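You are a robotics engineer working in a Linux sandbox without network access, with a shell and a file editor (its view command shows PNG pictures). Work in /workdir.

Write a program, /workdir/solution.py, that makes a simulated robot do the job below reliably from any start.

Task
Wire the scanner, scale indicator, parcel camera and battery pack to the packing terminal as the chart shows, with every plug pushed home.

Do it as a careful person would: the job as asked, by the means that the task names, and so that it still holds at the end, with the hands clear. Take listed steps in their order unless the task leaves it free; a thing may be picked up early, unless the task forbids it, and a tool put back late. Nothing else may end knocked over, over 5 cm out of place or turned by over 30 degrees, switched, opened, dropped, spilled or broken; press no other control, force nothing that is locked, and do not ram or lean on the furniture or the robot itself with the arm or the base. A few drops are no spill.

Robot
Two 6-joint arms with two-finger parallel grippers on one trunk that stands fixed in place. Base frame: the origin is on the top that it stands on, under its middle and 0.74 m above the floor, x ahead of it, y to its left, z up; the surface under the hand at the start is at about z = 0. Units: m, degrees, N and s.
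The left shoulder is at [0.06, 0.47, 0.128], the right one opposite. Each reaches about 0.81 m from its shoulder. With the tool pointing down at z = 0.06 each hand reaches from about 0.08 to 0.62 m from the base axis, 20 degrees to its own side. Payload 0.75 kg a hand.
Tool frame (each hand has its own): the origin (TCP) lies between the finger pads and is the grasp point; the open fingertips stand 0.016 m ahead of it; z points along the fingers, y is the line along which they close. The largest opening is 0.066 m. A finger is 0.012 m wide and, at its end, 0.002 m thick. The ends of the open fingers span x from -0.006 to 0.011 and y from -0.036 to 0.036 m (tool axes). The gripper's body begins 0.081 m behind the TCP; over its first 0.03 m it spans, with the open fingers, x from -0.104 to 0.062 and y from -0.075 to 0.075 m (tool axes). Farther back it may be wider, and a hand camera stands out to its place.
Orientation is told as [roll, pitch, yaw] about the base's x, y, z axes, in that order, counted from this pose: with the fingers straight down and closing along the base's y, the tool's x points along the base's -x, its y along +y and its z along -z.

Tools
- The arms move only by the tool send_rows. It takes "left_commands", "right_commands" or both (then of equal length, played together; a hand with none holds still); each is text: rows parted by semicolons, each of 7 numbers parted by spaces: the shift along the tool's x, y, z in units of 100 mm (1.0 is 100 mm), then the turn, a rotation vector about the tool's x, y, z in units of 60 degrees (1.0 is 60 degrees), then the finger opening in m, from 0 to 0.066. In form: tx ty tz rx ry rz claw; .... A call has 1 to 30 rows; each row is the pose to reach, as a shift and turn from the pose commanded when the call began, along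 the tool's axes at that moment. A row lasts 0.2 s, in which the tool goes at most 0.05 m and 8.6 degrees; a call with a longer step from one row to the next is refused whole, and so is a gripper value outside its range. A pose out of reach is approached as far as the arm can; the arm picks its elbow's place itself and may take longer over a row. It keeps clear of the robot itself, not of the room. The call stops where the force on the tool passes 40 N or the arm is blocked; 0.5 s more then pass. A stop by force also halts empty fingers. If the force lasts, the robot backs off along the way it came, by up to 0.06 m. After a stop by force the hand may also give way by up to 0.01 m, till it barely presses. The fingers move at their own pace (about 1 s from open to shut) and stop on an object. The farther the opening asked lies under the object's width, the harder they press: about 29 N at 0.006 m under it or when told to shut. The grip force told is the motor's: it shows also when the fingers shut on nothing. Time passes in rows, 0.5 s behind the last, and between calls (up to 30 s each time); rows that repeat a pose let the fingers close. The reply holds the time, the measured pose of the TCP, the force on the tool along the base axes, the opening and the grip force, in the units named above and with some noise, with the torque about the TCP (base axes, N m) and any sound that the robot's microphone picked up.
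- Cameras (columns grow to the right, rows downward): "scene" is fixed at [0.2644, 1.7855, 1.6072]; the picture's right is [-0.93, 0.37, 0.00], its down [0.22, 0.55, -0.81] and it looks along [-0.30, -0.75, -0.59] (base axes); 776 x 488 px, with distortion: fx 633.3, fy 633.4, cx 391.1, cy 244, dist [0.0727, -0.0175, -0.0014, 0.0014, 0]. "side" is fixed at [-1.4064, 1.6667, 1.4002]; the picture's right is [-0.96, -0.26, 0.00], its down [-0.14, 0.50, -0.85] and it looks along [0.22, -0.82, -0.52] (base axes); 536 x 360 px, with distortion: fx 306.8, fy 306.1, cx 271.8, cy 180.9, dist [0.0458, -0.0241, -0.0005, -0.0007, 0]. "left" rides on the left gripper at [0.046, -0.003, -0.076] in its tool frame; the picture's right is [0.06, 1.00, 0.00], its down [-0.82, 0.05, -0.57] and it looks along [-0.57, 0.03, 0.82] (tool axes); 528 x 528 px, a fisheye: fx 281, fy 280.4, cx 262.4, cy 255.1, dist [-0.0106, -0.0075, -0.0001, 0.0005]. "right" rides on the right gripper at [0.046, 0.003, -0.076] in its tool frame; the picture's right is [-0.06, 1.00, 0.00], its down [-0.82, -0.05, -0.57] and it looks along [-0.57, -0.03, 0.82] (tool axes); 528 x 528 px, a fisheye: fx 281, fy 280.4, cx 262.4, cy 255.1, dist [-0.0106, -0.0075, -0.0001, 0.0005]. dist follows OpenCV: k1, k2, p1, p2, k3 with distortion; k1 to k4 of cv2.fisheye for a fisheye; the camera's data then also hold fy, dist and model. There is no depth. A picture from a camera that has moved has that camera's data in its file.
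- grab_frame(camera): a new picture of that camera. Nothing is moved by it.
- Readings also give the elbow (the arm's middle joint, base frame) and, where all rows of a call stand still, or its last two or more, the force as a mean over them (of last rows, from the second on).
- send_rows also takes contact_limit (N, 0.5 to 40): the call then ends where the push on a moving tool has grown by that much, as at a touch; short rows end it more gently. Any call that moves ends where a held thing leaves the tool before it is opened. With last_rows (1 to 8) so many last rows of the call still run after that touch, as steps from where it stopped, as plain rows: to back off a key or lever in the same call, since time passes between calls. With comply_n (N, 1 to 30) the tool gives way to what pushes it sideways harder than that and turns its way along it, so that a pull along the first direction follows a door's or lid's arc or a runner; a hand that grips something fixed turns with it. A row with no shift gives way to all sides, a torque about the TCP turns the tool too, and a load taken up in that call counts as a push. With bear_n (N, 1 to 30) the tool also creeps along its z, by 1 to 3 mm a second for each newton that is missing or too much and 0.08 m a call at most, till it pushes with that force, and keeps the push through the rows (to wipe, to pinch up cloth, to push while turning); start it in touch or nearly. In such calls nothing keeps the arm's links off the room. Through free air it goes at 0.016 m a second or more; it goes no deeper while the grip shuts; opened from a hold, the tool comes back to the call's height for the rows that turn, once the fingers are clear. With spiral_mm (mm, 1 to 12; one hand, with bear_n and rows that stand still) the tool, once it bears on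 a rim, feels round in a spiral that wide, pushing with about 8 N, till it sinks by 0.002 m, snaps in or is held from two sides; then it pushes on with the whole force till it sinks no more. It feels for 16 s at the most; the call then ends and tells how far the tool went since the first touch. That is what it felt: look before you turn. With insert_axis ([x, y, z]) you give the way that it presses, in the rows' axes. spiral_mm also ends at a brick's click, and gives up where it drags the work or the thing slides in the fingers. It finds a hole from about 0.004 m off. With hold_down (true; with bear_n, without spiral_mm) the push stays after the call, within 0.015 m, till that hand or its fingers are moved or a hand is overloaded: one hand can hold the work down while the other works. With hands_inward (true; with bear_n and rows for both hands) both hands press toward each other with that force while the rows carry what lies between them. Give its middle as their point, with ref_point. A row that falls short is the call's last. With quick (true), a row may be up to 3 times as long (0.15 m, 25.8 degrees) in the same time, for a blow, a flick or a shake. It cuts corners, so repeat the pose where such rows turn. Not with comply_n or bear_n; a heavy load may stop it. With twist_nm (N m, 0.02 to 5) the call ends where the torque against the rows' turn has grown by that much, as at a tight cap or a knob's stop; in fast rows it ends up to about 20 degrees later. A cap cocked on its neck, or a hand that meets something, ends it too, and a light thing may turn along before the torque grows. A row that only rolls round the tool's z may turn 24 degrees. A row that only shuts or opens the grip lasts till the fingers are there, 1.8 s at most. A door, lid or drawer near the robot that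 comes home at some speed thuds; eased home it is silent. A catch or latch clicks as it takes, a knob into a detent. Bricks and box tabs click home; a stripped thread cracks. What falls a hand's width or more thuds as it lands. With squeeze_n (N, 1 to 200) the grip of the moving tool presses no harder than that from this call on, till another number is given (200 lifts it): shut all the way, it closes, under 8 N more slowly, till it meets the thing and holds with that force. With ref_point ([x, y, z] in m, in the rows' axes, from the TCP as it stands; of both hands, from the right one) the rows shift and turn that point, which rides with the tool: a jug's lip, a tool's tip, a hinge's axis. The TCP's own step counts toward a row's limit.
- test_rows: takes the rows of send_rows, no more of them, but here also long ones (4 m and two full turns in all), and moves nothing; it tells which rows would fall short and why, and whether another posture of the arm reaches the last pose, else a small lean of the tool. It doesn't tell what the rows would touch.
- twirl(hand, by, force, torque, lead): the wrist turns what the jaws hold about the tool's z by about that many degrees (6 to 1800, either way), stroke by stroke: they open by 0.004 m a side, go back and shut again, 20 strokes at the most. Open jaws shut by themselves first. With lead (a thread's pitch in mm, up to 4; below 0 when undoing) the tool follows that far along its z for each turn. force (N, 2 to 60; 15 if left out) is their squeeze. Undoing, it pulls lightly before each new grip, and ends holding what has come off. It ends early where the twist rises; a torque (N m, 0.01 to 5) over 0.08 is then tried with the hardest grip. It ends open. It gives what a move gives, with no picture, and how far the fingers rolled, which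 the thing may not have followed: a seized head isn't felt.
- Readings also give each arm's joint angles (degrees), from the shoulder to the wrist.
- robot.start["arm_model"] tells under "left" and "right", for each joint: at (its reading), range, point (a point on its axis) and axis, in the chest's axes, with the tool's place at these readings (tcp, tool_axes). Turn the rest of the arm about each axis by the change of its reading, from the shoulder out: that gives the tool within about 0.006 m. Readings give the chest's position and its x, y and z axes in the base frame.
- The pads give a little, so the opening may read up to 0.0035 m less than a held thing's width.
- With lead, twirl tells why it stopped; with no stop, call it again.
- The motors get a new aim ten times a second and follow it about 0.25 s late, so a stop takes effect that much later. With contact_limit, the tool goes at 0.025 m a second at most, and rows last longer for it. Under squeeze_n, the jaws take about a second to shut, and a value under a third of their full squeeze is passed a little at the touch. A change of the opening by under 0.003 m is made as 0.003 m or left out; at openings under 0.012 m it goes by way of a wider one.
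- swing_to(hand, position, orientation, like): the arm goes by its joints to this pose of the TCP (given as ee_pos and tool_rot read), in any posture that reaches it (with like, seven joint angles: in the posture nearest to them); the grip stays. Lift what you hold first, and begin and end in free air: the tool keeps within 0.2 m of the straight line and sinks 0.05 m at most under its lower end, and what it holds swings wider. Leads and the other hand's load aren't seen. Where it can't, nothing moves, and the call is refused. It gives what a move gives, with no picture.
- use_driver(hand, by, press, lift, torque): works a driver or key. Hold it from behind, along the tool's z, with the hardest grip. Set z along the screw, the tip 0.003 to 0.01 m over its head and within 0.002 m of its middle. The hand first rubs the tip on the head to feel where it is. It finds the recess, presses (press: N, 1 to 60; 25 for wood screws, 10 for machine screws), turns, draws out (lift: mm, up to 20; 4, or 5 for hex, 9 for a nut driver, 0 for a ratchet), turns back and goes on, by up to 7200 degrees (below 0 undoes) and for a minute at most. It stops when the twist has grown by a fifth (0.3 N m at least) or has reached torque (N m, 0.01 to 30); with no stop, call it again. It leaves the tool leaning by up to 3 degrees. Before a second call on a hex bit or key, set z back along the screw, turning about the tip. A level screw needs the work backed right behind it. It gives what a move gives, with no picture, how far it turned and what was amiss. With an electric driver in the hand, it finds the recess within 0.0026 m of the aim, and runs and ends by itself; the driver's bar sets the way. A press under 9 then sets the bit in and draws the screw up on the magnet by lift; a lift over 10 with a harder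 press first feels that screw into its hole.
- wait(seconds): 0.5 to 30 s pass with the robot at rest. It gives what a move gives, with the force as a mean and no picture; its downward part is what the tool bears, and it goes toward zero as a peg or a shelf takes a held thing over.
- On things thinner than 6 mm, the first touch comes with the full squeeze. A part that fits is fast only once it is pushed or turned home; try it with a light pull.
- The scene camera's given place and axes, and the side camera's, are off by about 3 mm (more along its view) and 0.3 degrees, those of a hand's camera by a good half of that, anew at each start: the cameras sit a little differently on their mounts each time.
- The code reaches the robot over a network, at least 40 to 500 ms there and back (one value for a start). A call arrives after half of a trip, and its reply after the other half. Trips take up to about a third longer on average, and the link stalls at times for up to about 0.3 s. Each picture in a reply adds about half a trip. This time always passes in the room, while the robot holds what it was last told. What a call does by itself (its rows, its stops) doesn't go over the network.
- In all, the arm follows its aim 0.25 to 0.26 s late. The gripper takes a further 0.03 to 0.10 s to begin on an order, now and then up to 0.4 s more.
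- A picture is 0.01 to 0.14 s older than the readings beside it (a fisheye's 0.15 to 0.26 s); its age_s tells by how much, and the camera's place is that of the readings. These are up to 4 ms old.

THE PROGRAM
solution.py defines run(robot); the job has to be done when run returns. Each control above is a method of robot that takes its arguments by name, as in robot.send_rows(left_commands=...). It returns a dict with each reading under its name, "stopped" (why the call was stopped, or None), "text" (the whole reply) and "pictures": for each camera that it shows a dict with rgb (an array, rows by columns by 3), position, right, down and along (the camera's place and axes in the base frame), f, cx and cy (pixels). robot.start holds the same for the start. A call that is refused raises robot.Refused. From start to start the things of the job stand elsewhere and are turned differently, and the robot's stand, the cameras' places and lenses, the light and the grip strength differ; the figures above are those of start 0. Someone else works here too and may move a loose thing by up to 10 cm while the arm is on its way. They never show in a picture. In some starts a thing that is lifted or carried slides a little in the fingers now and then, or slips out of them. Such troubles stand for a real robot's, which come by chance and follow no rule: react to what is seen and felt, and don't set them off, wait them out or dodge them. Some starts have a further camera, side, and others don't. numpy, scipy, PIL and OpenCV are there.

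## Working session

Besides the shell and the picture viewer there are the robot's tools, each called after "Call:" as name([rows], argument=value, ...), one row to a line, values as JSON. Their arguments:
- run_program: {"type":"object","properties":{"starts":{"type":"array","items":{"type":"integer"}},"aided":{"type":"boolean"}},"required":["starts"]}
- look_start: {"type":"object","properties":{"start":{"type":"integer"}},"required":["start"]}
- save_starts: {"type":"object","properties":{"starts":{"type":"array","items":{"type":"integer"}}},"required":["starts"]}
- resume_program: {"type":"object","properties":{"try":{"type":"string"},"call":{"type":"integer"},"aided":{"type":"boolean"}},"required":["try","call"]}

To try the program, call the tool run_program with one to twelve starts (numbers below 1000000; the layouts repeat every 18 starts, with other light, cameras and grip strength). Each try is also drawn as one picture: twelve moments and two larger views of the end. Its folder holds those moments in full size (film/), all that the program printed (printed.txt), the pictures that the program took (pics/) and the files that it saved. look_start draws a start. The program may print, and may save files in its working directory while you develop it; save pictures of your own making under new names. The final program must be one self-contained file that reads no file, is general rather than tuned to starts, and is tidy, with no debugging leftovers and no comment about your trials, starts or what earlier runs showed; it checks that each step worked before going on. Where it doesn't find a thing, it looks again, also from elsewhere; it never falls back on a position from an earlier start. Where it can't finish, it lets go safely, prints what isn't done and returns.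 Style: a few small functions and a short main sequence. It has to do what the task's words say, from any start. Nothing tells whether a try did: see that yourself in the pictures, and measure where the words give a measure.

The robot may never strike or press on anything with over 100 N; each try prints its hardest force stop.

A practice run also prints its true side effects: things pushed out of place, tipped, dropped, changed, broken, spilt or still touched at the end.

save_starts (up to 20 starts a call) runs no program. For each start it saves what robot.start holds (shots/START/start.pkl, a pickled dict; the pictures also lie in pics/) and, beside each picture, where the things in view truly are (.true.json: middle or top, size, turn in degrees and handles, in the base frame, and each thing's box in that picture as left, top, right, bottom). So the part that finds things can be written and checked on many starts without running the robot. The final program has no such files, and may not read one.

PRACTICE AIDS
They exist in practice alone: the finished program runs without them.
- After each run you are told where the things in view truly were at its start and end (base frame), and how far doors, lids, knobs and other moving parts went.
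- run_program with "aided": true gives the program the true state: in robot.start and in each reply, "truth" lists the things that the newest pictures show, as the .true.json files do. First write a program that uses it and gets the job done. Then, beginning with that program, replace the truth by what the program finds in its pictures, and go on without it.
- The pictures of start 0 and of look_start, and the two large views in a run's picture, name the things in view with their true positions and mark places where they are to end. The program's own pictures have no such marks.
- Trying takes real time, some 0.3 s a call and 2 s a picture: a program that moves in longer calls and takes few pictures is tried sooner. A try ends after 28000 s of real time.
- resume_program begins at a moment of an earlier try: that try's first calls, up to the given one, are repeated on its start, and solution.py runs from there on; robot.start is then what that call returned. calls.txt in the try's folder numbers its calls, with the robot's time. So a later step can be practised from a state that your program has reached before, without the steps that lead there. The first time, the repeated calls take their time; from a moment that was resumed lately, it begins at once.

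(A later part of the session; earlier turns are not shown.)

View /workdir/view/a.png

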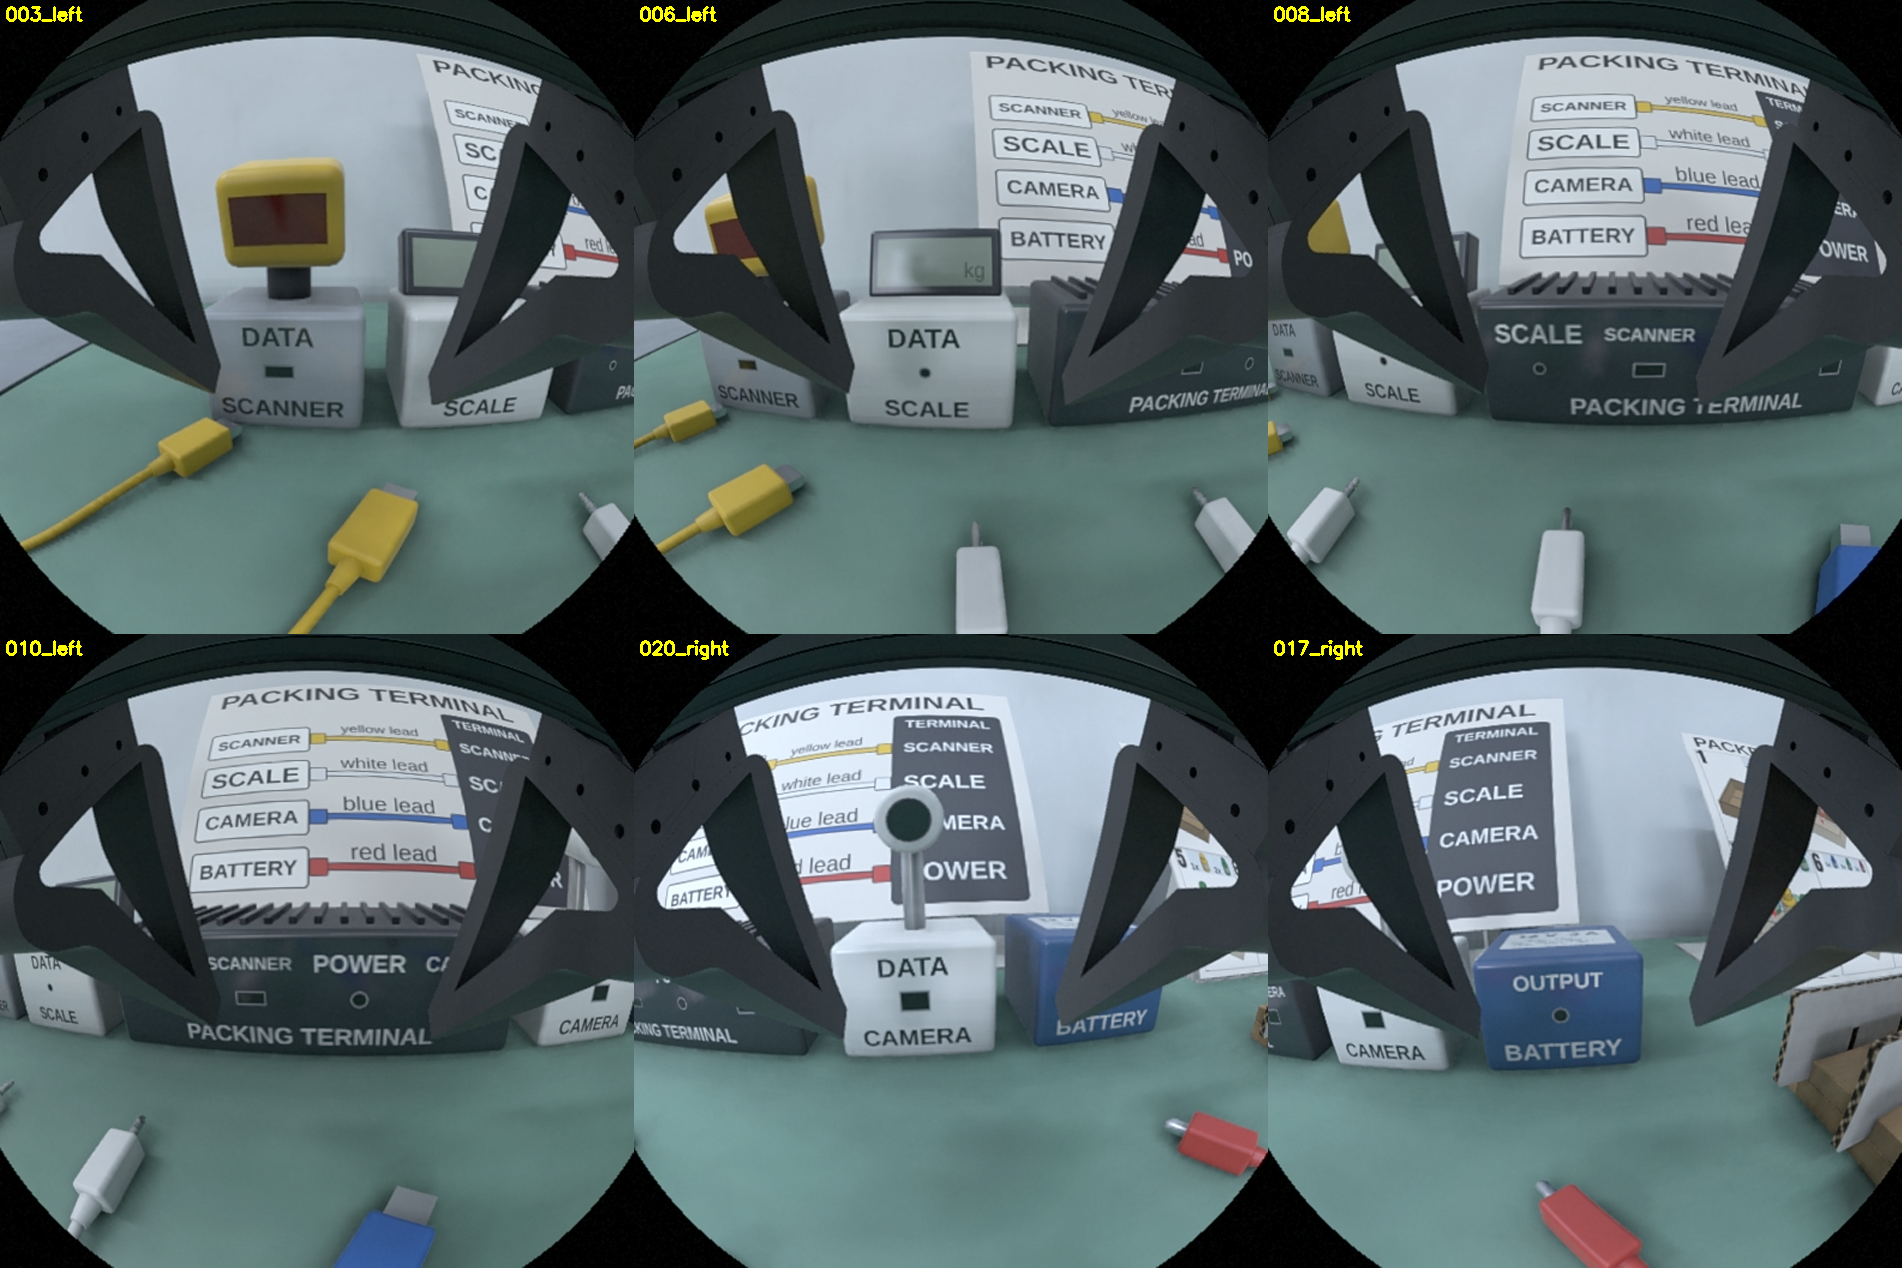

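```bash
cd /workdir; cat > dev/lib.py <<'E'
import numpy as np, pickle, cv2
from scipy.spatial.transform import Rotation as Rot
R0=np.diag([-1.,1,-1])
def rot(rpy): return Rot.from_euler('xyz',rpy,degrees=True).as_matrix()@R0
def rpy(R): return Rot.from_matrix(R@R0).as_euler('xyz',degrees=True)
def T(R=np.eye(3),p=(0,0,0)):
    M=np.eye(4); M[:3,:3]=R; M[:3,3]=p; return M
def inv(M): return T(M[:3,:3].T,-M[:3,:3].T@M[:3,3])
def pose(p,o): return T(rot(o),p)
def expm(v): return T(Rot.from_rotvec(v[3:]).as_matrix(),v[:3])
def logm(M): return np.r_[M[:3,3],Rot.from_matrix(M[:3,:3]).as_rotvec()]
def ap(M,P): return np.asarray(P)@M[:3,:3].T+M[:3,3]
def camT(p):
    R=np.c_[p['right'],p['down'],p['along']]; u,_,vt=np.linalg.svd(R)
    return T(u@vt,p['position'])
def proj(p,C,P):
    Q=(np.asarray(P)-C[:3,3])@C[:3,:3]
    r=np.hypot(Q[...,0],Q[...,1])+1e-12; th=np.arctan2(r,Q[...,2]); t2=th*th; k=p['dist']
    d=th*(1+t2*(k[0]+t2*(k[1]+t2*(k[2]+t2*k[3]))))/r
    return np.stack([p['f']*d*Q[...,0]+p['cx'],p['fy']*d*Q[...,1]+p['cy']],-1)
def rays(p,C,uv):
    uv=np.asarray(uv,float); x=(uv[...,0]-p['cx'])/p['f']; y=(uv[...,1]-p['cy'])/p['fy']
    d=np.hypot(x,y)+1e-12; th=d.copy(); k=p['dist']
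    for _ in range(6):
        t2=th*th; th=d/(1+t2*(k[0]+t2*(k[1]+t2*(k[2]+t2*k[3]))))
    s=np.sin(th)/d
    return np.stack([x*s,y*s,np.cos(th)],-1)@C[:3,:3].T
def read(r,h): return pose(r[h+'_ee_pos'],r[h+'_tool_rot'])
def fk(model,q,chest=(0,0,0.128)):
    M=np.eye(4)
    for j in range(7):
        a=np.array(model['axis'][j],float)
        if not a.any(): continue
        a/=np.linalg.norm(a)
        R=Rot.from_rotvec(a*np.radians(q[j]-model['at'][j])).as_matrix(); p=np.array(model['point'][j])
        M=M@T(R,p-R@p)
    u,_,vt=np.linalg.svd(np.array(model['tool_axes']).T)
    return T(p=chest)@M@T(u@vt,model['tcp'])
class Rec:
    def __init__(s,robot):
        s.r=robot; s.log=[('start',{},robot.start)]; s.cmd={}; s.last=robot.start; s.w={'left':.066,'right':.066}
    def call(s,name,tag='',**k):
        r=getattr(s.r,name)(**k); s.log.append((name,dict(k,tag=tag,cmd={h:c.copy() for h,c in s.cmd.items()}),r))
        if 'clock' in r: s.last=r
        return r
    def swing(s,h,p,o,tag=''):
        s.cmd[h]=pose(p,o)
        return s.call('swing_to',tag,hand=h,position=list(map(float,p)),orientation=list(map(float,o)))
    def move(s,h,goal,w=None,step=0.04,hold=0,tag='',**k):
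        if w is not None: s.w[h]=w
        d=logm(inv(s.cmd[h])@goal)
        n=int(max(1,np.ceil(np.linalg.norm(d[:3])/step),np.ceil(np.degrees(np.linalg.norm(d[3:]))/8)))
        rows=[np.r_[d[:3]*10*min(i,n)/n,np.degrees(d[3:])/60*min(i,n)/n,s.w[h]] for i in range(1,n+1+hold)]
        s.cmd[h]=goal.copy()
        return s.call('send_rows',tag,**{h+'_commands':';'.join(' '.join(f'{v:.6f}' for v in r) for r in rows)},**k)
    def pic(s,h,tag=''): return s.call('grab_frame',tag,camera=h)
    def save(s): pickle.dump(s.log,open('log.pkl','wb'))
E
cat > solution.py <<'E'
import sys; sys.path.insert(0,'/workdir/dev')
from lib import *
def run(robot):
    R=Rec(robot)
    rng=np.random.default_rng(0)
    for h,o,sg,ys in (('left','right',1,np.arange(0.33,-0.05,-0.045)),('right','left',-1,np.arange(-0.22,0.16,0.045))):
        R.swing(o,[0.3,-sg*0.33,0.25],[0,0,0])
        R.swing(h,[0.36,ys[0],0.12],[0,-30,0])
        for y in ys:
            R.move(h,pose([0.40,y,0.05],[0,-42,0]),hold=1); R.pic(h,'near')
            R.move(h,pose([0.33+rng.uniform(-.03,.05),y,0.09+rng.uniform(-.03,.05)],[rng.uniform(-8,8),rng.uniform(-40,-10),rng.uniform(-25,25)]),hold=1); R.pic(h,'far')
        R.move(h,pose([0.33,ys[-1],0.2],[0,-30,0]))
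    # small steps
    h='right'; p=np.array([0.40,-0.06,0.05])
    R.move(h,pose(p-[0.05,0,0],[0,-35,0])); R.move(h,pose(p,[0,-35,0])); R.pic(h,'step0')
    for ax in (1,2,0):
        for d in [1,1,1,1,1,1,-1,-1,-1,-1,-1,-1,-1,-1,-1,-1,1,1,1,1]:
            p[ax]+=d*0.002
            R.move(h,pose(p,[0,-35,0]),tag=f'step{ax}'); R.pic(h,f'step{ax}')
    R.save()
E
```

```text
(no output)
```

Call:
run_program(starts=[0], aided=true)

```text
start 0: the program ran to its end; ended at 133 s after 201 calls; force stops 1, the hardest at 45 N; side effects: none; picture: runs/003_start0/film.png
truly, at the start (base frame, m): yellow lead middle [0.276, 0.386, 0.003]; yellow plug middle [0.395, 0.37, 0.006], turned -119.0 degrees; yellow plug middle [0.353, 0.295, 0.006], turned -119.0 degrees; white lead middle [0.219, 0.161, 0.003]; white plug middle [0.33, 0.21, 0.006], turned -87.0 degrees; white plug middle [0.335, 0.124, 0.006], turned -87.0 degrees; blue lead middle [0.193, 0.053, 0.003]; blue plug middle [0.314, 0.041, 0.007], turned -116.0 degrees; blue plug middle [0.276, -0.036, 0.007], turned -116.0 degrees; red lead middle [0.211, -0.229, 0.003]; red plug middle [0.277, -0.129, 0.007], turned -55.0 degrees; red plug middle [0.327, -0.2, 0.007], turned -55.0 degrees; wiring chart middle [0.633, 0.001, 0.165], turned -88.0 degrees; short divider strip middle [0.33, -0.35, 0.033], turned -90.0 degrees; short divider strip middle [0.374, -0.35, 0.033], turned -90.0 degrees; long divider strip middle [0.286, -0.35, 0.033], turned -90.0 degrees
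truly, at the end (base frame, m): yellow lead middle [0.276, 0.386, 0.003]; yellow plug middle [0.395, 0.37, 0.006], turned -119.0 degrees; yellow plug middle [0.353, 0.295, 0.006], turned -119.0 degrees; white lead middle [0.219, 0.161, 0.003]; white plug middle [0.33, 0.21, 0.006], turned -87.0 degrees; white plug middle [0.335, 0.124, 0.006], turned -87.0 degrees; blue lead middle [0.193, 0.053, 0.003]; blue plug middle [0.314, 0.041, 0.007], turned -116.0 degrees; blue plug middle [0.276, -0.036, 0.007], turned -116.0 degrees; red lead middle [0.211, -0.229, 0.003]; red plug middle [0.277, -0.129, 0.007], turned -55.0 degrees; red plug middle [0.327, -0.2, 0.007], turned -55.0 degrees; wiring chart middle [0.633, 0.001, 0.165], turned -88.0 degrees; short divider strip middle [0.374, -0.35, 0.033], turned -90.0 degrees; short divider strip middle [0.33, -0.35, 0.033], turned -90.0 degrees; strip stand middle [0.308, -0.35, 0.011], turned -90.0 degrees
```

```bash
cd /workdir; cat > dev/a1.py <<'E'
import sys; sys.path.insert(0,'dev')
from lib import *
np.set_printoptions(precision=1,suppress=True,linewidth=200)
L=pickle.load(open('runs/003_start0/log.pkl','rb'))
for i,(n,k,r) in enumerate(L):
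    if n in('send_rows','swing_to'):
        h=k.get('hand') or ('left' if 'left_commands' in k else 'right')
        c=k['cmd'][h]; m=read(r,h)
        if r['stopped']: print(r['text'])
        print(i,h[0],k['tag'],r['clock'],c[:3,3]*1000,(m[:3,3]-c[:3,3])*1000,rpy(m[:3,:3])-rpy(c[:3,:3]),np.array(r[h+'_ft_force']),r['stopped'] or '')
E
python3 dev/a1.py
```

```text
1 r  1.8 [ 300. -330.  250.] [ 0.6  2.5 -4.7] [-0.6  1.1  0.2] [6.5 6.3 5. ] 
2 l  3.9 [360. 330. 120.] [-2.1 -0.8 -6.6] [ 0.9  1.2 -0.6] [ 6.1 -4.5 -0.1] 
3 l  5.3 [400. 330.  50.] [-1.9  0.4 -1.5] [0.  0.4 0. ] [-0.4  0.   3.8] 
5 l  6.9 [351.  330.   81.6] [-1.1  2.4 -5.4] [ 0.9  0.7 -0.4] [ 6.6 -3.4 -2.3] 
7 l  8.3 [400. 285.  50.] [-4.5  3.1 -5.2] [ 1.2  1.  -0.8] [-4.6  4.7  2.5] 
9 l  10.1 [373.  285.  108.5] [ -4.4   2.2 -10.4] [ 1.4  0.9 -0.6] [-0.9  0.  -4.1] 
11 l  11.9 [400. 240.  50.] [-0.7  2.8 -2.8] [ 0.6  0.5 -0.1] [0.4 0.8 4.1] 
13 l  13.5 [365.3 240.   60.2] [-3.1  5.  -5. ] [ 1.   0.7 -0.6] [-3.3  6.4  1.9] 
15 l  15.2 [400. 195.  50.] [-4.5  2.7 -5.2] [ 1.1  0.7 -1. ] [-2.4  2.3  2.5] 
17 l  16.8 [314.1 195.  129.1] [ -1.4   4.9 -11.1] [ 1.9  1.3 -0.6] [ 0.6 -2.4 -4.3] 
19 l  18.6 [400. 150.  50.] [-3.   5.  -7.9] [ 1.5  1.  -1.3] [-4.7  5.5  2.2] 
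21 l  20.2 [302.3 150.   69.9] [  0.3   8.  -15.2] [ 2.   0.7 -0.3] [ 0.4 -0.4 -5.6] 
23 l  21.8 [400. 105.  50.] [-5.4  5.2 -8.8] [ 1.5  1.  -1. ] [-4.   6.8  3.4] 
25 l  23.6 [330.7 105.  139.8] [ -1.1   3.7 -18.7] [ 2.5  0.6 -0.2] [ 0.3  0.6 -5.5] 
27 l  25.4 [400.  60.  50.] [-0.5  0.9 -5.2] [ 0.9  0.6 -0.1] [0.2 0.  4.7] 
29 l  27.2 [355.1  60.   91.1] [ -5.4   3.4 -22.1] [ 2.4  1.3 -0.7] [ 0.  -1.3 -5.7] 
31 l  29.1 [400.  15.  50.] [ -3.    6.1 -11.5] [ 1.5  1.  -0.9] [-4.1 11.1  1.8] 
33 l  30.9 [324.8  15.   98.9] [ -5.    3.3 -14.7] [ 1.8  1.  -0.3] [-4.   6.9 -2.6] 
35 l  32.6 [400. -30.  50.] [ -1.7   6.  -13.7] [ 1.8  1.2 -1.2] [-4.3 11.8  3.1] 
37 l  34.0 [345.7 -30.   85.7] [ -2.4   4.9 -26.9] [ 3.1  1.4 -1.2] [-0.5 -0.2 -5.8] 
39 l  35.4 [330. -30. 200.] [ -0.4  -1.3 -19.9] [ 2.2  0.8 -0.8] [-1.6  7.7 -4.1] 
40 l  37.4 [300. 330. 250.] [ 1.9 -2.1 -5.2] [ 0.8  0.9 -0. ] [ 6.1 -4.8  3.1] 
41 r  39.1 [ 360. -220.  120.] [ 0.3 -2.5 -2. ] [-0.3  0.6 -0.5] [2.  0.9 4.5] 
42 r  40.5 [ 400. -220.   50.] [-1.6  0.8 -1.6] [-0.1  0.5  0.2] [0.6 2.6 4.3] 
44 r  42.1 [ 371.2 -220.    78.2] [-1.7  0.7 -9.2] [-1.   1.1  0.5] [ 4.6  7.  -3.2] 
46 r  43.7 [ 400. -175.   50.] [-3.3 -6.2 -7.9] [-1.5  0.9  0.9] [-4.5 -8.5  2.1] 
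48 r  45.1 [ 363.  -175.    79.1] [  0.2  -2.1 -11.4] [-1.5  0.5  0.8] [ 5.6  7.2 -4.1] 
50 r  46.5 [ 400. -130.   50.] [-1.  -6.3 -9.5] [-1.1  0.9  0.1] [-5.2 -8.9  2. ] 
52 r  48.1 [ 312. -130.   96.] [ -1.3  -6.3 -17.2] [-2.7  0.1  1.7] [ 1.1  0.9 -5.3] 
54 r  49.7 [400. -85.  50.] [ -2.7  -5.  -10.4] [-1.6  1.   0.9] [-5.6 -7.8  2.3] 
56 r  51.5 [332.4 -85.   75.9] [ -1.5  -5.7 -14.3] [-1.8  0.5  0.4] [-3.2 -8.3 -1.7] 
58 r  53.3 [400. -40.  50.] [-2.  -3.  -8.5] [-1.5  0.7  0.9] [-1.8 -4.4  3.1] 
60 r  54.9 [353.8 -40.   76. ] [ -1.1  -6.6 -22.9] [-3.4  0.3  1.7] [ 1.9  2.8 -5. ] 
62 r  56.5 [400.   5.  50.] [ -1.2  -7.6 -12.9] [-1.9  1.1  0.6] [ -5.8 -12.9   1.6] 
64 r  58.3 [350.3   5.  134.2] [-2.6 -1.4 -8.9] [-1.2  0.6  0.4] [ -9.4 -17.5  -4.8] 
66 r  60.1 [400.  50.  50.] [ 1.1 -2.7 -6.3] [-1.   0.9  0.6] [0.7 2.6 3.6] 
68 r  61.9 [334.   50.  109.6] [ -3.2  -3.5 -28.6] [-3.   1.3  0.7] [-1.1 -0.4 -5.6] 
70 r  63.7 [400.  95.  50.] [  0.6  -3.8 -11.1] [-1.2  0.9  0.3] [ -2.7 -10.7   3.3] 
72 r  64.7 [360.6  95.   99.8] [ 39.   -3.4 -60.8] [ -1.9 -24.5   4.8] [-1.7 -6.4  2.9] 
74 r  65.7 [400. 140.  50.] [  3.5 -47.2  -7.7] [-0.8 -0.2  0.4] [-0.7 -3.6  4.4] 
76 r  67.3 [358.8 140.  116.9] [  2.6 -47.9 -26.7] [-2.7  0.5  1.4] [ 5.8 19.1 -1.5] 
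78 r  68.8 [330. 140. 200.] [ 12.  -48.5 -47.8] [ 1.5 -2.5  5.3] [ -3.7 -10.1   0.1] 
79 r  70.9 [350. -60.  50.] [ 25.5  -6.5 -29.6] [ 5.2 -4.4  7.5] [-1.8 14.4 12.8] 
clock: 72.1
left_ee_pos: [0.3001, 0.3294, 0.2445]
left_tool_rot: [0.7, 1.1, 0.0]
left_ft_force: [0.9, -0.8, 1.3]
left_ft_torque: [0.08, 0.1, 0.07]
left_width: 0.0659
left_finger_force: 0.0
left_joint angles: [30.4, -14.4, 0.0, 102.3, 0.0, 93.4, 30.4]
left_elbow: [0.045, 0.4789, 0.4331]
right_ee_pos: [0.3811, -0.0634, 0.02]
right_tool_rot: [4.1, -38.8, 8.5]
right_ft_force: [2.9, 5.8, 1.0]
right_ft_torque: [-0.13, -0.06, -0.06]
right_width: 0.0659
right_finger_force: 0.0
right_joint angles: [61.9, 27.7, 0.0, 101.7, -54.5, 34.3, 93.8]
right_elbow: [0.1511, -0.3001, 0.366]
right joints allow a turn about the tool's z of: [80.0, -270.0]
chest position: [0.0001, 0.0001, 0.1279]
chest axes: [[1.0, 0.0, 0.0], [0.0, 1.0, 0.0], [0.0, 0.0, 1.0]]
stops so far: 1, the hardest at 45 N
stopped in row 2 (right hand): the force on the tool passed its limit at 45 N (the readings are from after the stop); the commanded pose is now the measured one
80 r  72.1 [400. -60.  50.] [-18.9  -3.4 -30. ] [ 4.1 -3.8  8.5] [2.9 5.8 1. ] stopped in row 2 (right hand): the force on the tool passed its limit at 45 N (the readings are from after the stop); the commanded pose is now the measured one
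82 r step1 73.1 [400. -58.  50.] [-19.4  -5.4 -30.3] [ 3.5 -3.6  9.5] [-0.3 -2.2 -1.1] 
84 r step1 74.1 [400. -56.  50.] [-19.6  -7.5 -29.8] [ 3.8 -3.3  8.8] [-2.6 -6.4  0.3] 
86 r step1 75.1 [400. -54.  50.] [-20.2  -9.1 -29.3] [ 3.9 -3.2  8.5] [-3.6 -8.5  0.3] 
88 r step1 76.1 [400. -52.  50.] [-20.6  -8.4 -27.7] [ 4.1 -3.3  8.3] [-3.9 -9.7  1.4] 
90 r step1 77.1 [400. -50.  50.] [-21.1  -8.3 -27.2] [ 4.1 -3.3  8.3] [-4.3 -9.6  1.3] 
92 r step1 78.1 [400. -48.  50.] [-21.1  -7.7 -27.7] [ 4.2 -3.3  8.3] [ -4.6 -10.6   1.2] 
94 r step1 79.1 [400. -50.  50.] [-21.1  -5.5 -27.7] [ 4.2 -3.3  8.3] [-1.7 -3.8  1.7] 
96 r step1 80.1 [400. -52.  50.] [-20.9  -2.7 -27.7] [ 4.3 -3.4  8.4] [2.3 3.9 0. ] 
98 r step1 81.1 [400. -54.  50.] [-22.   -2.  -29.7] [ 4.  -3.3  9. ] [ 3.3  6.4 -1.4] 
100 r step1 82.1 [400. -56.  50.] [-22.3  -0.5 -30.1] [ 3.8 -3.4  9.5] [ 4.6 10.  -1.6] 
102 r step1 83.2 [400. -58.  50.] [-22.6   1.4 -30. ] [ 3.8 -3.5  9.7] [ 5.  11.8 -1.3] 
104 r step1 84.2 [400. -60.  50.] [-22.7   3.2 -30. ] [ 4.  -3.6  9.6] [ 4.2 11.4 -1.8] 
106 r step1 85.2 [400. -62.  50.] [-23.3   3.3 -29.9] [ 4.1 -3.6  9.7] [ 4.3 11.1 -1.1] 
108 r step1 86.2 [400. -64.  50.] [-23.4   3.6 -29.9] [ 4.1 -3.6  9.8] [ 4.5 11.6 -1.7] 
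110 r step1 87.2 [400. -66.  50.] [-23.4   5.3 -29.9] [ 4.2 -3.6  9.7] [ 3.6 11.5 -0.8] 
112 r step1 88.2 [400. -68.  50.] [-23.8   5.3 -29.7] [ 4.2 -3.6  9.8] [ 3.8 12.1 -0.4] 
114 r step1 89.2 [400. -66.  50.] [-23.8   3.1 -29.7] [ 4.2 -3.6  9.8] [ 2.4  7.4 -0.5] 
116 r step1 90.2 [400. -64.  50.] [-23.5   0.3 -29.6] [ 4.2 -3.5  9.6] [-0.6  1.6 -1.3] 
118 r step1 91.2 [400. -62.  50.] [-23.5  -2.1 -29.7] [ 4.1 -3.4  9.3] [-3.5 -3.3 -0.5] 
120 r step1 92.2 [400. -60.  50.] [-23.   -5.  -29.3] [ 4.1 -3.3  8.8] [-5.5 -9.3  1.6] 
122 r step2 93.2 [400. -60.  52.] [-23.4  -5.9 -31.6] [ 3.8 -3.1  8.8] [-4.6 -6.2 -0.5] 
124 r step2 94.2 [400. -60.  54.] [-23.5  -6.3 -33.7] [ 3.6 -3.   8.9] [-3.8 -5.5 -2. ] 
126 r step2 95.2 [400. -60.  56.] [-23.6  -7.1 -35.8] [ 3.4 -2.9  8.9] [-1.7 -3.3 -3.1] 
128 r step2 96.4 [400. -60.  58.] [-23.7  -7.3 -37.7] [ 3.3 -2.8  9. ] [-1.6 -4.2 -4.4] 
130 r step2 97.4 [400. -60.  60.] [-23.8  -7.4 -39.6] [ 3.2 -2.7  9.1] [ 1.1  1.4 -5.7] 
132 r step2 98.4 [400. -60.  62.] [-24.   -8.  -41.5] [ 2.9 -2.5  9.3] [-0.1 -0.7 -6.1] 
134 r step2 99.4 [400. -60.  60.] [-23.8  -7.7 -39.1] [ 2.9 -2.6  9.3] [-0.3 -0.6 -3.3] 
136 r step2 100.4 [400. -60.  58.] [-23.4  -7.3 -36.4] [ 3.  -2.8  9.3] [-0.8 -1.5 -0.5] 
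138 r step2 101.4 [400. -60.  56.] [-23.1  -6.7 -33.9] [ 3.1 -2.9  9.2] [-2.7 -4.3 -0.3] 
140 r step2 102.5 [400. -60.  54.] [-22.5  -5.7 -31.4] [ 3.6 -3.1  9. ] [-2.2 -4.6  1.1] 
142 r step2 103.5 [400. -60.  52.] [-21.9  -5.  -29. ] [ 3.8 -3.3  8.9] [-2.6 -5.2  1.5] 
144 r step2 104.5 [400. -60.  50.] [-21.6  -4.1 -27. ] [ 4.1 -3.5  8.6] [-2.1 -4.9  3.4] 
146 r step2 105.5 [400. -60.  48.] [-21.4  -3.5 -26.1] [ 4.3 -3.5  8.6] [-2.1 -3.3  3.4] 
148 r step2 106.5 [400. -60.  46.] [-21.3  -3.7 -25.9] [ 4.2 -3.5  8.6] [-3.3 -4.9  3.6] 
150 r step2 107.5 [400. -60.  44.] [-20.5  -3.4 -23.6] [ 4.4 -3.7  8.3] [-3.6 -5.2  6.6] 
152 r step2 108.5 [400. -60.  42.] [-20.3  -3.2 -21.6] [ 4.4 -3.8  8.3] [-5.3 -6.8 10.4] 
154 r step2 109.5 [400. -60.  44.] [-20.3  -3.2 -23.7] [ 4.4 -3.8  8.3] [-5.8 -7.2  6.1] 
156 r step2 110.5 [400. -60.  46.] [-20.3  -3.1 -25.7] [ 4.3 -3.8  8.5] [-5.4 -8.4  4.7] 
158 r step2 111.5 [400. -60.  48.] [-20.4  -3.1 -27.8] [ 4.1 -3.7  8.8] [-4.2 -6.1  2.5] 
160 r step2 112.5 [400. -60.  50.] [-20.5  -3.1 -29.8] [ 4.  -3.7  8.9] [-0.3 -1.6 -0.7] 
162 r step0 113.5 [402. -60.  50.] [-22.5  -3.1 -29.8] [ 3.9 -3.5  9.1] [-3.  -3.9  0.4] 
164 r step0 114.5 [404. -60.  50.] [-24.4  -3.1 -29.7] [ 4.  -3.3  8.8] [-4.  -7.4  0.3] 
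166 r step0 115.5 [406. -60.  50.] [-24.2  -3.2 -28.5] [ 4.1 -3.3  8.6] [-4.4 -8.2  2. ] 
168 r step0 116.5 [408. -60.  50.] [-23.9  -3.4 -28.2] [ 4.1 -3.4  8.6] [-6.2 -8.9  1.7] 
170 r step0 117.5 [410. -60.  50.] [-24.4  -2.9 -27.5] [ 4.1 -3.4  8.6] [-5.8 -8.9  1.7] 
172 r step0 118.5 [412. -60.  50.] [-23.7  -1.9 -27.5] [ 4.1 -3.4  8.7] [-5.  -9.1  1.4] 
174 r step0 119.5 [410. -60.  50.] [-21.3  -1.7 -27.4] [ 4.1 -3.4  8.7] [-1.4 -3.4  2.5] 
176 r step0 120.5 [408. -60.  50.] [-19.   -1.6 -27.4] [ 4.3 -3.5  8.4] [0.  0.5 0.7] 
178 r step0 121.5 [406. -60.  50.] [-17.5  -3.2 -28.7] [ 4.3 -3.5  8.2] [3.6 6.  0. ] 
180 r step0 122.5 [404. -60.  50.] [-17.   -3.4 -29.7] [ 4.2 -3.4  8.1] [ 4.7  6.  -1.4] 
182 r step0 123.5 [402. -60.  50.] [-15.8  -3.4 -30. ] [ 3.9 -3.7  8.7] [ 7.9  9.6 -1.6] 
184 r step0 124.5 [400. -60.  50.] [-14.2  -3.7 -30. ] [ 3.9 -3.7  8.7] [ 8.   9.9 -1.6] 
186 r step0 125.5 [398. -60.  50.] [-12.9  -4.1 -30.1] [ 3.9 -3.7  8.6] [ 8.1  9.6 -2.3] 
188 r step0 126.5 [396. -60.  50.] [-12.6  -4.8 -29.9] [ 3.9 -3.7  8.5] [ 8.3  8.7 -1.8] 
190 r step0 127.5 [394. -60.  50.] [-12.2  -5.3 -29.9] [ 3.8 -3.7  8.5] [ 7.8  9.7 -1.9] 
192 r step0 128.6 [392. -60.  50.] [-12.2  -5.9 -29.8] [ 3.8 -3.7  8.5] [ 8.   8.8 -1.2] 
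194 r step0 129.6 [394. -60.  50.] [-14.4  -6.  -29.8] [ 3.8 -3.7  8.5] [ 4.7  5.  -0.7] 
196 r step0 130.5 [396. -60.  50.] [-16.5  -6.  -29.8] [ 3.8 -3.7  8.5] [ 4.   3.8 -0.8] 
198 r step0 131.5 [398. -60.  50.] [-18.8  -6.3 -30.2] [ 3.6 -3.6  8.9] [-0.5 -2.3  0. ] 
200 r step0 132.5 [400. -60.  50.] [-20.7  -6.3 -30.1] [ 3.6 -3.5  8.8] [-3.1 -6.3  1.4] 
```

```bash
cd /workdir; python3 - <<'E'
import pickle
L=pickle.load(open('runs/003_start0/log.pkl','rb'))
for i in (70,72,74,76,78,79):
    t=L[i][2]['text'].split('\n'); print(i,[x for x in t if not x.startswith(('left_','chest','right_ft','right_w','right_f'))])
print(L[73][2]['truth'].keys() if isinstance(L[73][2]['truth'],dict) else L[73][2]['truth'][:2])
print(L[73][2]['text'],L[73][2]['taken'], L[73][2]['pictures']['right'].keys())
E
```

```text
70 ['clock: 63.7', 'right_ee_pos: [0.4006, 0.0912, 0.0389]', 'right_tool_rot: [-1.2, -41.1, 0.3]', 'right_joint angles: [69.7, 71.0, 0.0, 15.2, -39.1, 80.7, 71.7]', 'right_elbow: [0.1652, -0.1863, 0.1691]', "right joints allow a turn about the tool's z of: [100.0, -240.0]"]
72 ['clock: 64.7', 'right_ee_pos: [0.3996, 0.0916, 0.039]', 'right_tool_rot: [-1.4, -40.9, 0.5]', 'right_joint angles: [69.7, 70.9, 0.0, 15.3, -38.9, 80.8, 71.5]', 'right_elbow: [0.1651, -0.1859, 0.1701]', 'right hand out of reach, approached as far as the arm can: row 1 (row 1: joint 2 at its end (1 is at the shoulder); short by 0.014 m and 6.0 degrees)', "right joints allow a turn about the tool's z of: [100.0, -240.0]"]
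74 ['clock: 65.7', 'right_ee_pos: [0.4035, 0.0928, 0.0423]', 'right_tool_rot: [-0.8, -42.2, 0.4]', 'right_joint angles: [69.7, 70.8, 0.0, 15.4, -40.0, 79.9, 71.8]', 'right_elbow: [0.1651, -0.1859, 0.1701]', 'right hand out of reach, approached as far as the arm can: row 1 (row 1: joint 2 at its end (1 is at the shoulder); short by 0.016 m and 5.0 degrees)', "right joints allow a turn about the tool's z of: [100.0, -240.0]"]
76 ['clock: 67.3', 'right_ee_pos: [0.3614, 0.0921, 0.0902]', 'right_tool_rot: [4.2, -36.1, 12.9]', 'right_joint angles: [69.9, 46.3, 0.0, 51.6, -31.2, 60.8, 66.0]', 'right_elbow: [0.1479, -0.228, 0.292]', "right joints allow a turn about the tool's z of: [110.0, -240.0]"]
78 ['clock: 68.8', 'right_ee_pos: [0.342, 0.0915, 0.1522]', 'right_tool_rot: [1.5, -32.5, 5.3]', 'right_joint angles: [72.2, 57.9, 0.0, 15.9, -28.9, 90.6, 62.0]', 'right_elbow: [0.1471, -0.198, 0.237]', 'right hand out of reach, approached as far as the arm can: row 2 (row 2: the arm is stretched; short by 0.006 m and 1.0 degrees)', "right joints allow a turn about the tool's z of: [110.0, -230.0]"]
79 ['clock: 70.9', 'right_ee_pos: [0.3755, -0.0665, 0.0204]', 'right_tool_rot: [5.2, -39.4, 7.5]', 'right_joint angles: [62.5, 26.8, 0.0, 103.7, -56.9, 33.7, 97.6]', 'right_elbow: [0.1471, -0.3031, 0.369]', "right joints allow a turn about the tool's z of: [70.0, -270.0]"]
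[{'name': 'yellow lead', 'centre': [0.276, 0.386, 0.003], 'corners': [[0.207, 0.395, 0.002], [0.333, 0.305, 0.006], [0.375, 0.381, 0.006], [0.234, 0.436, 0.002]], 'top_z': 0.006}, {'name': 'yellow plug', 'centre': [0.395, 0.37, 0.006], 'size': [0.018, 0.012, 0.049], 'yaw': -119.0, 'tilt': 90, 'foot_top_z': [0.0, 0.012]}]
taken  dict_keys(['position', 'right', 'down', 'along', 'f', 'cx', 'cy', 'fy', 'dist', 'model', 'age_s', 'rgb'])
```

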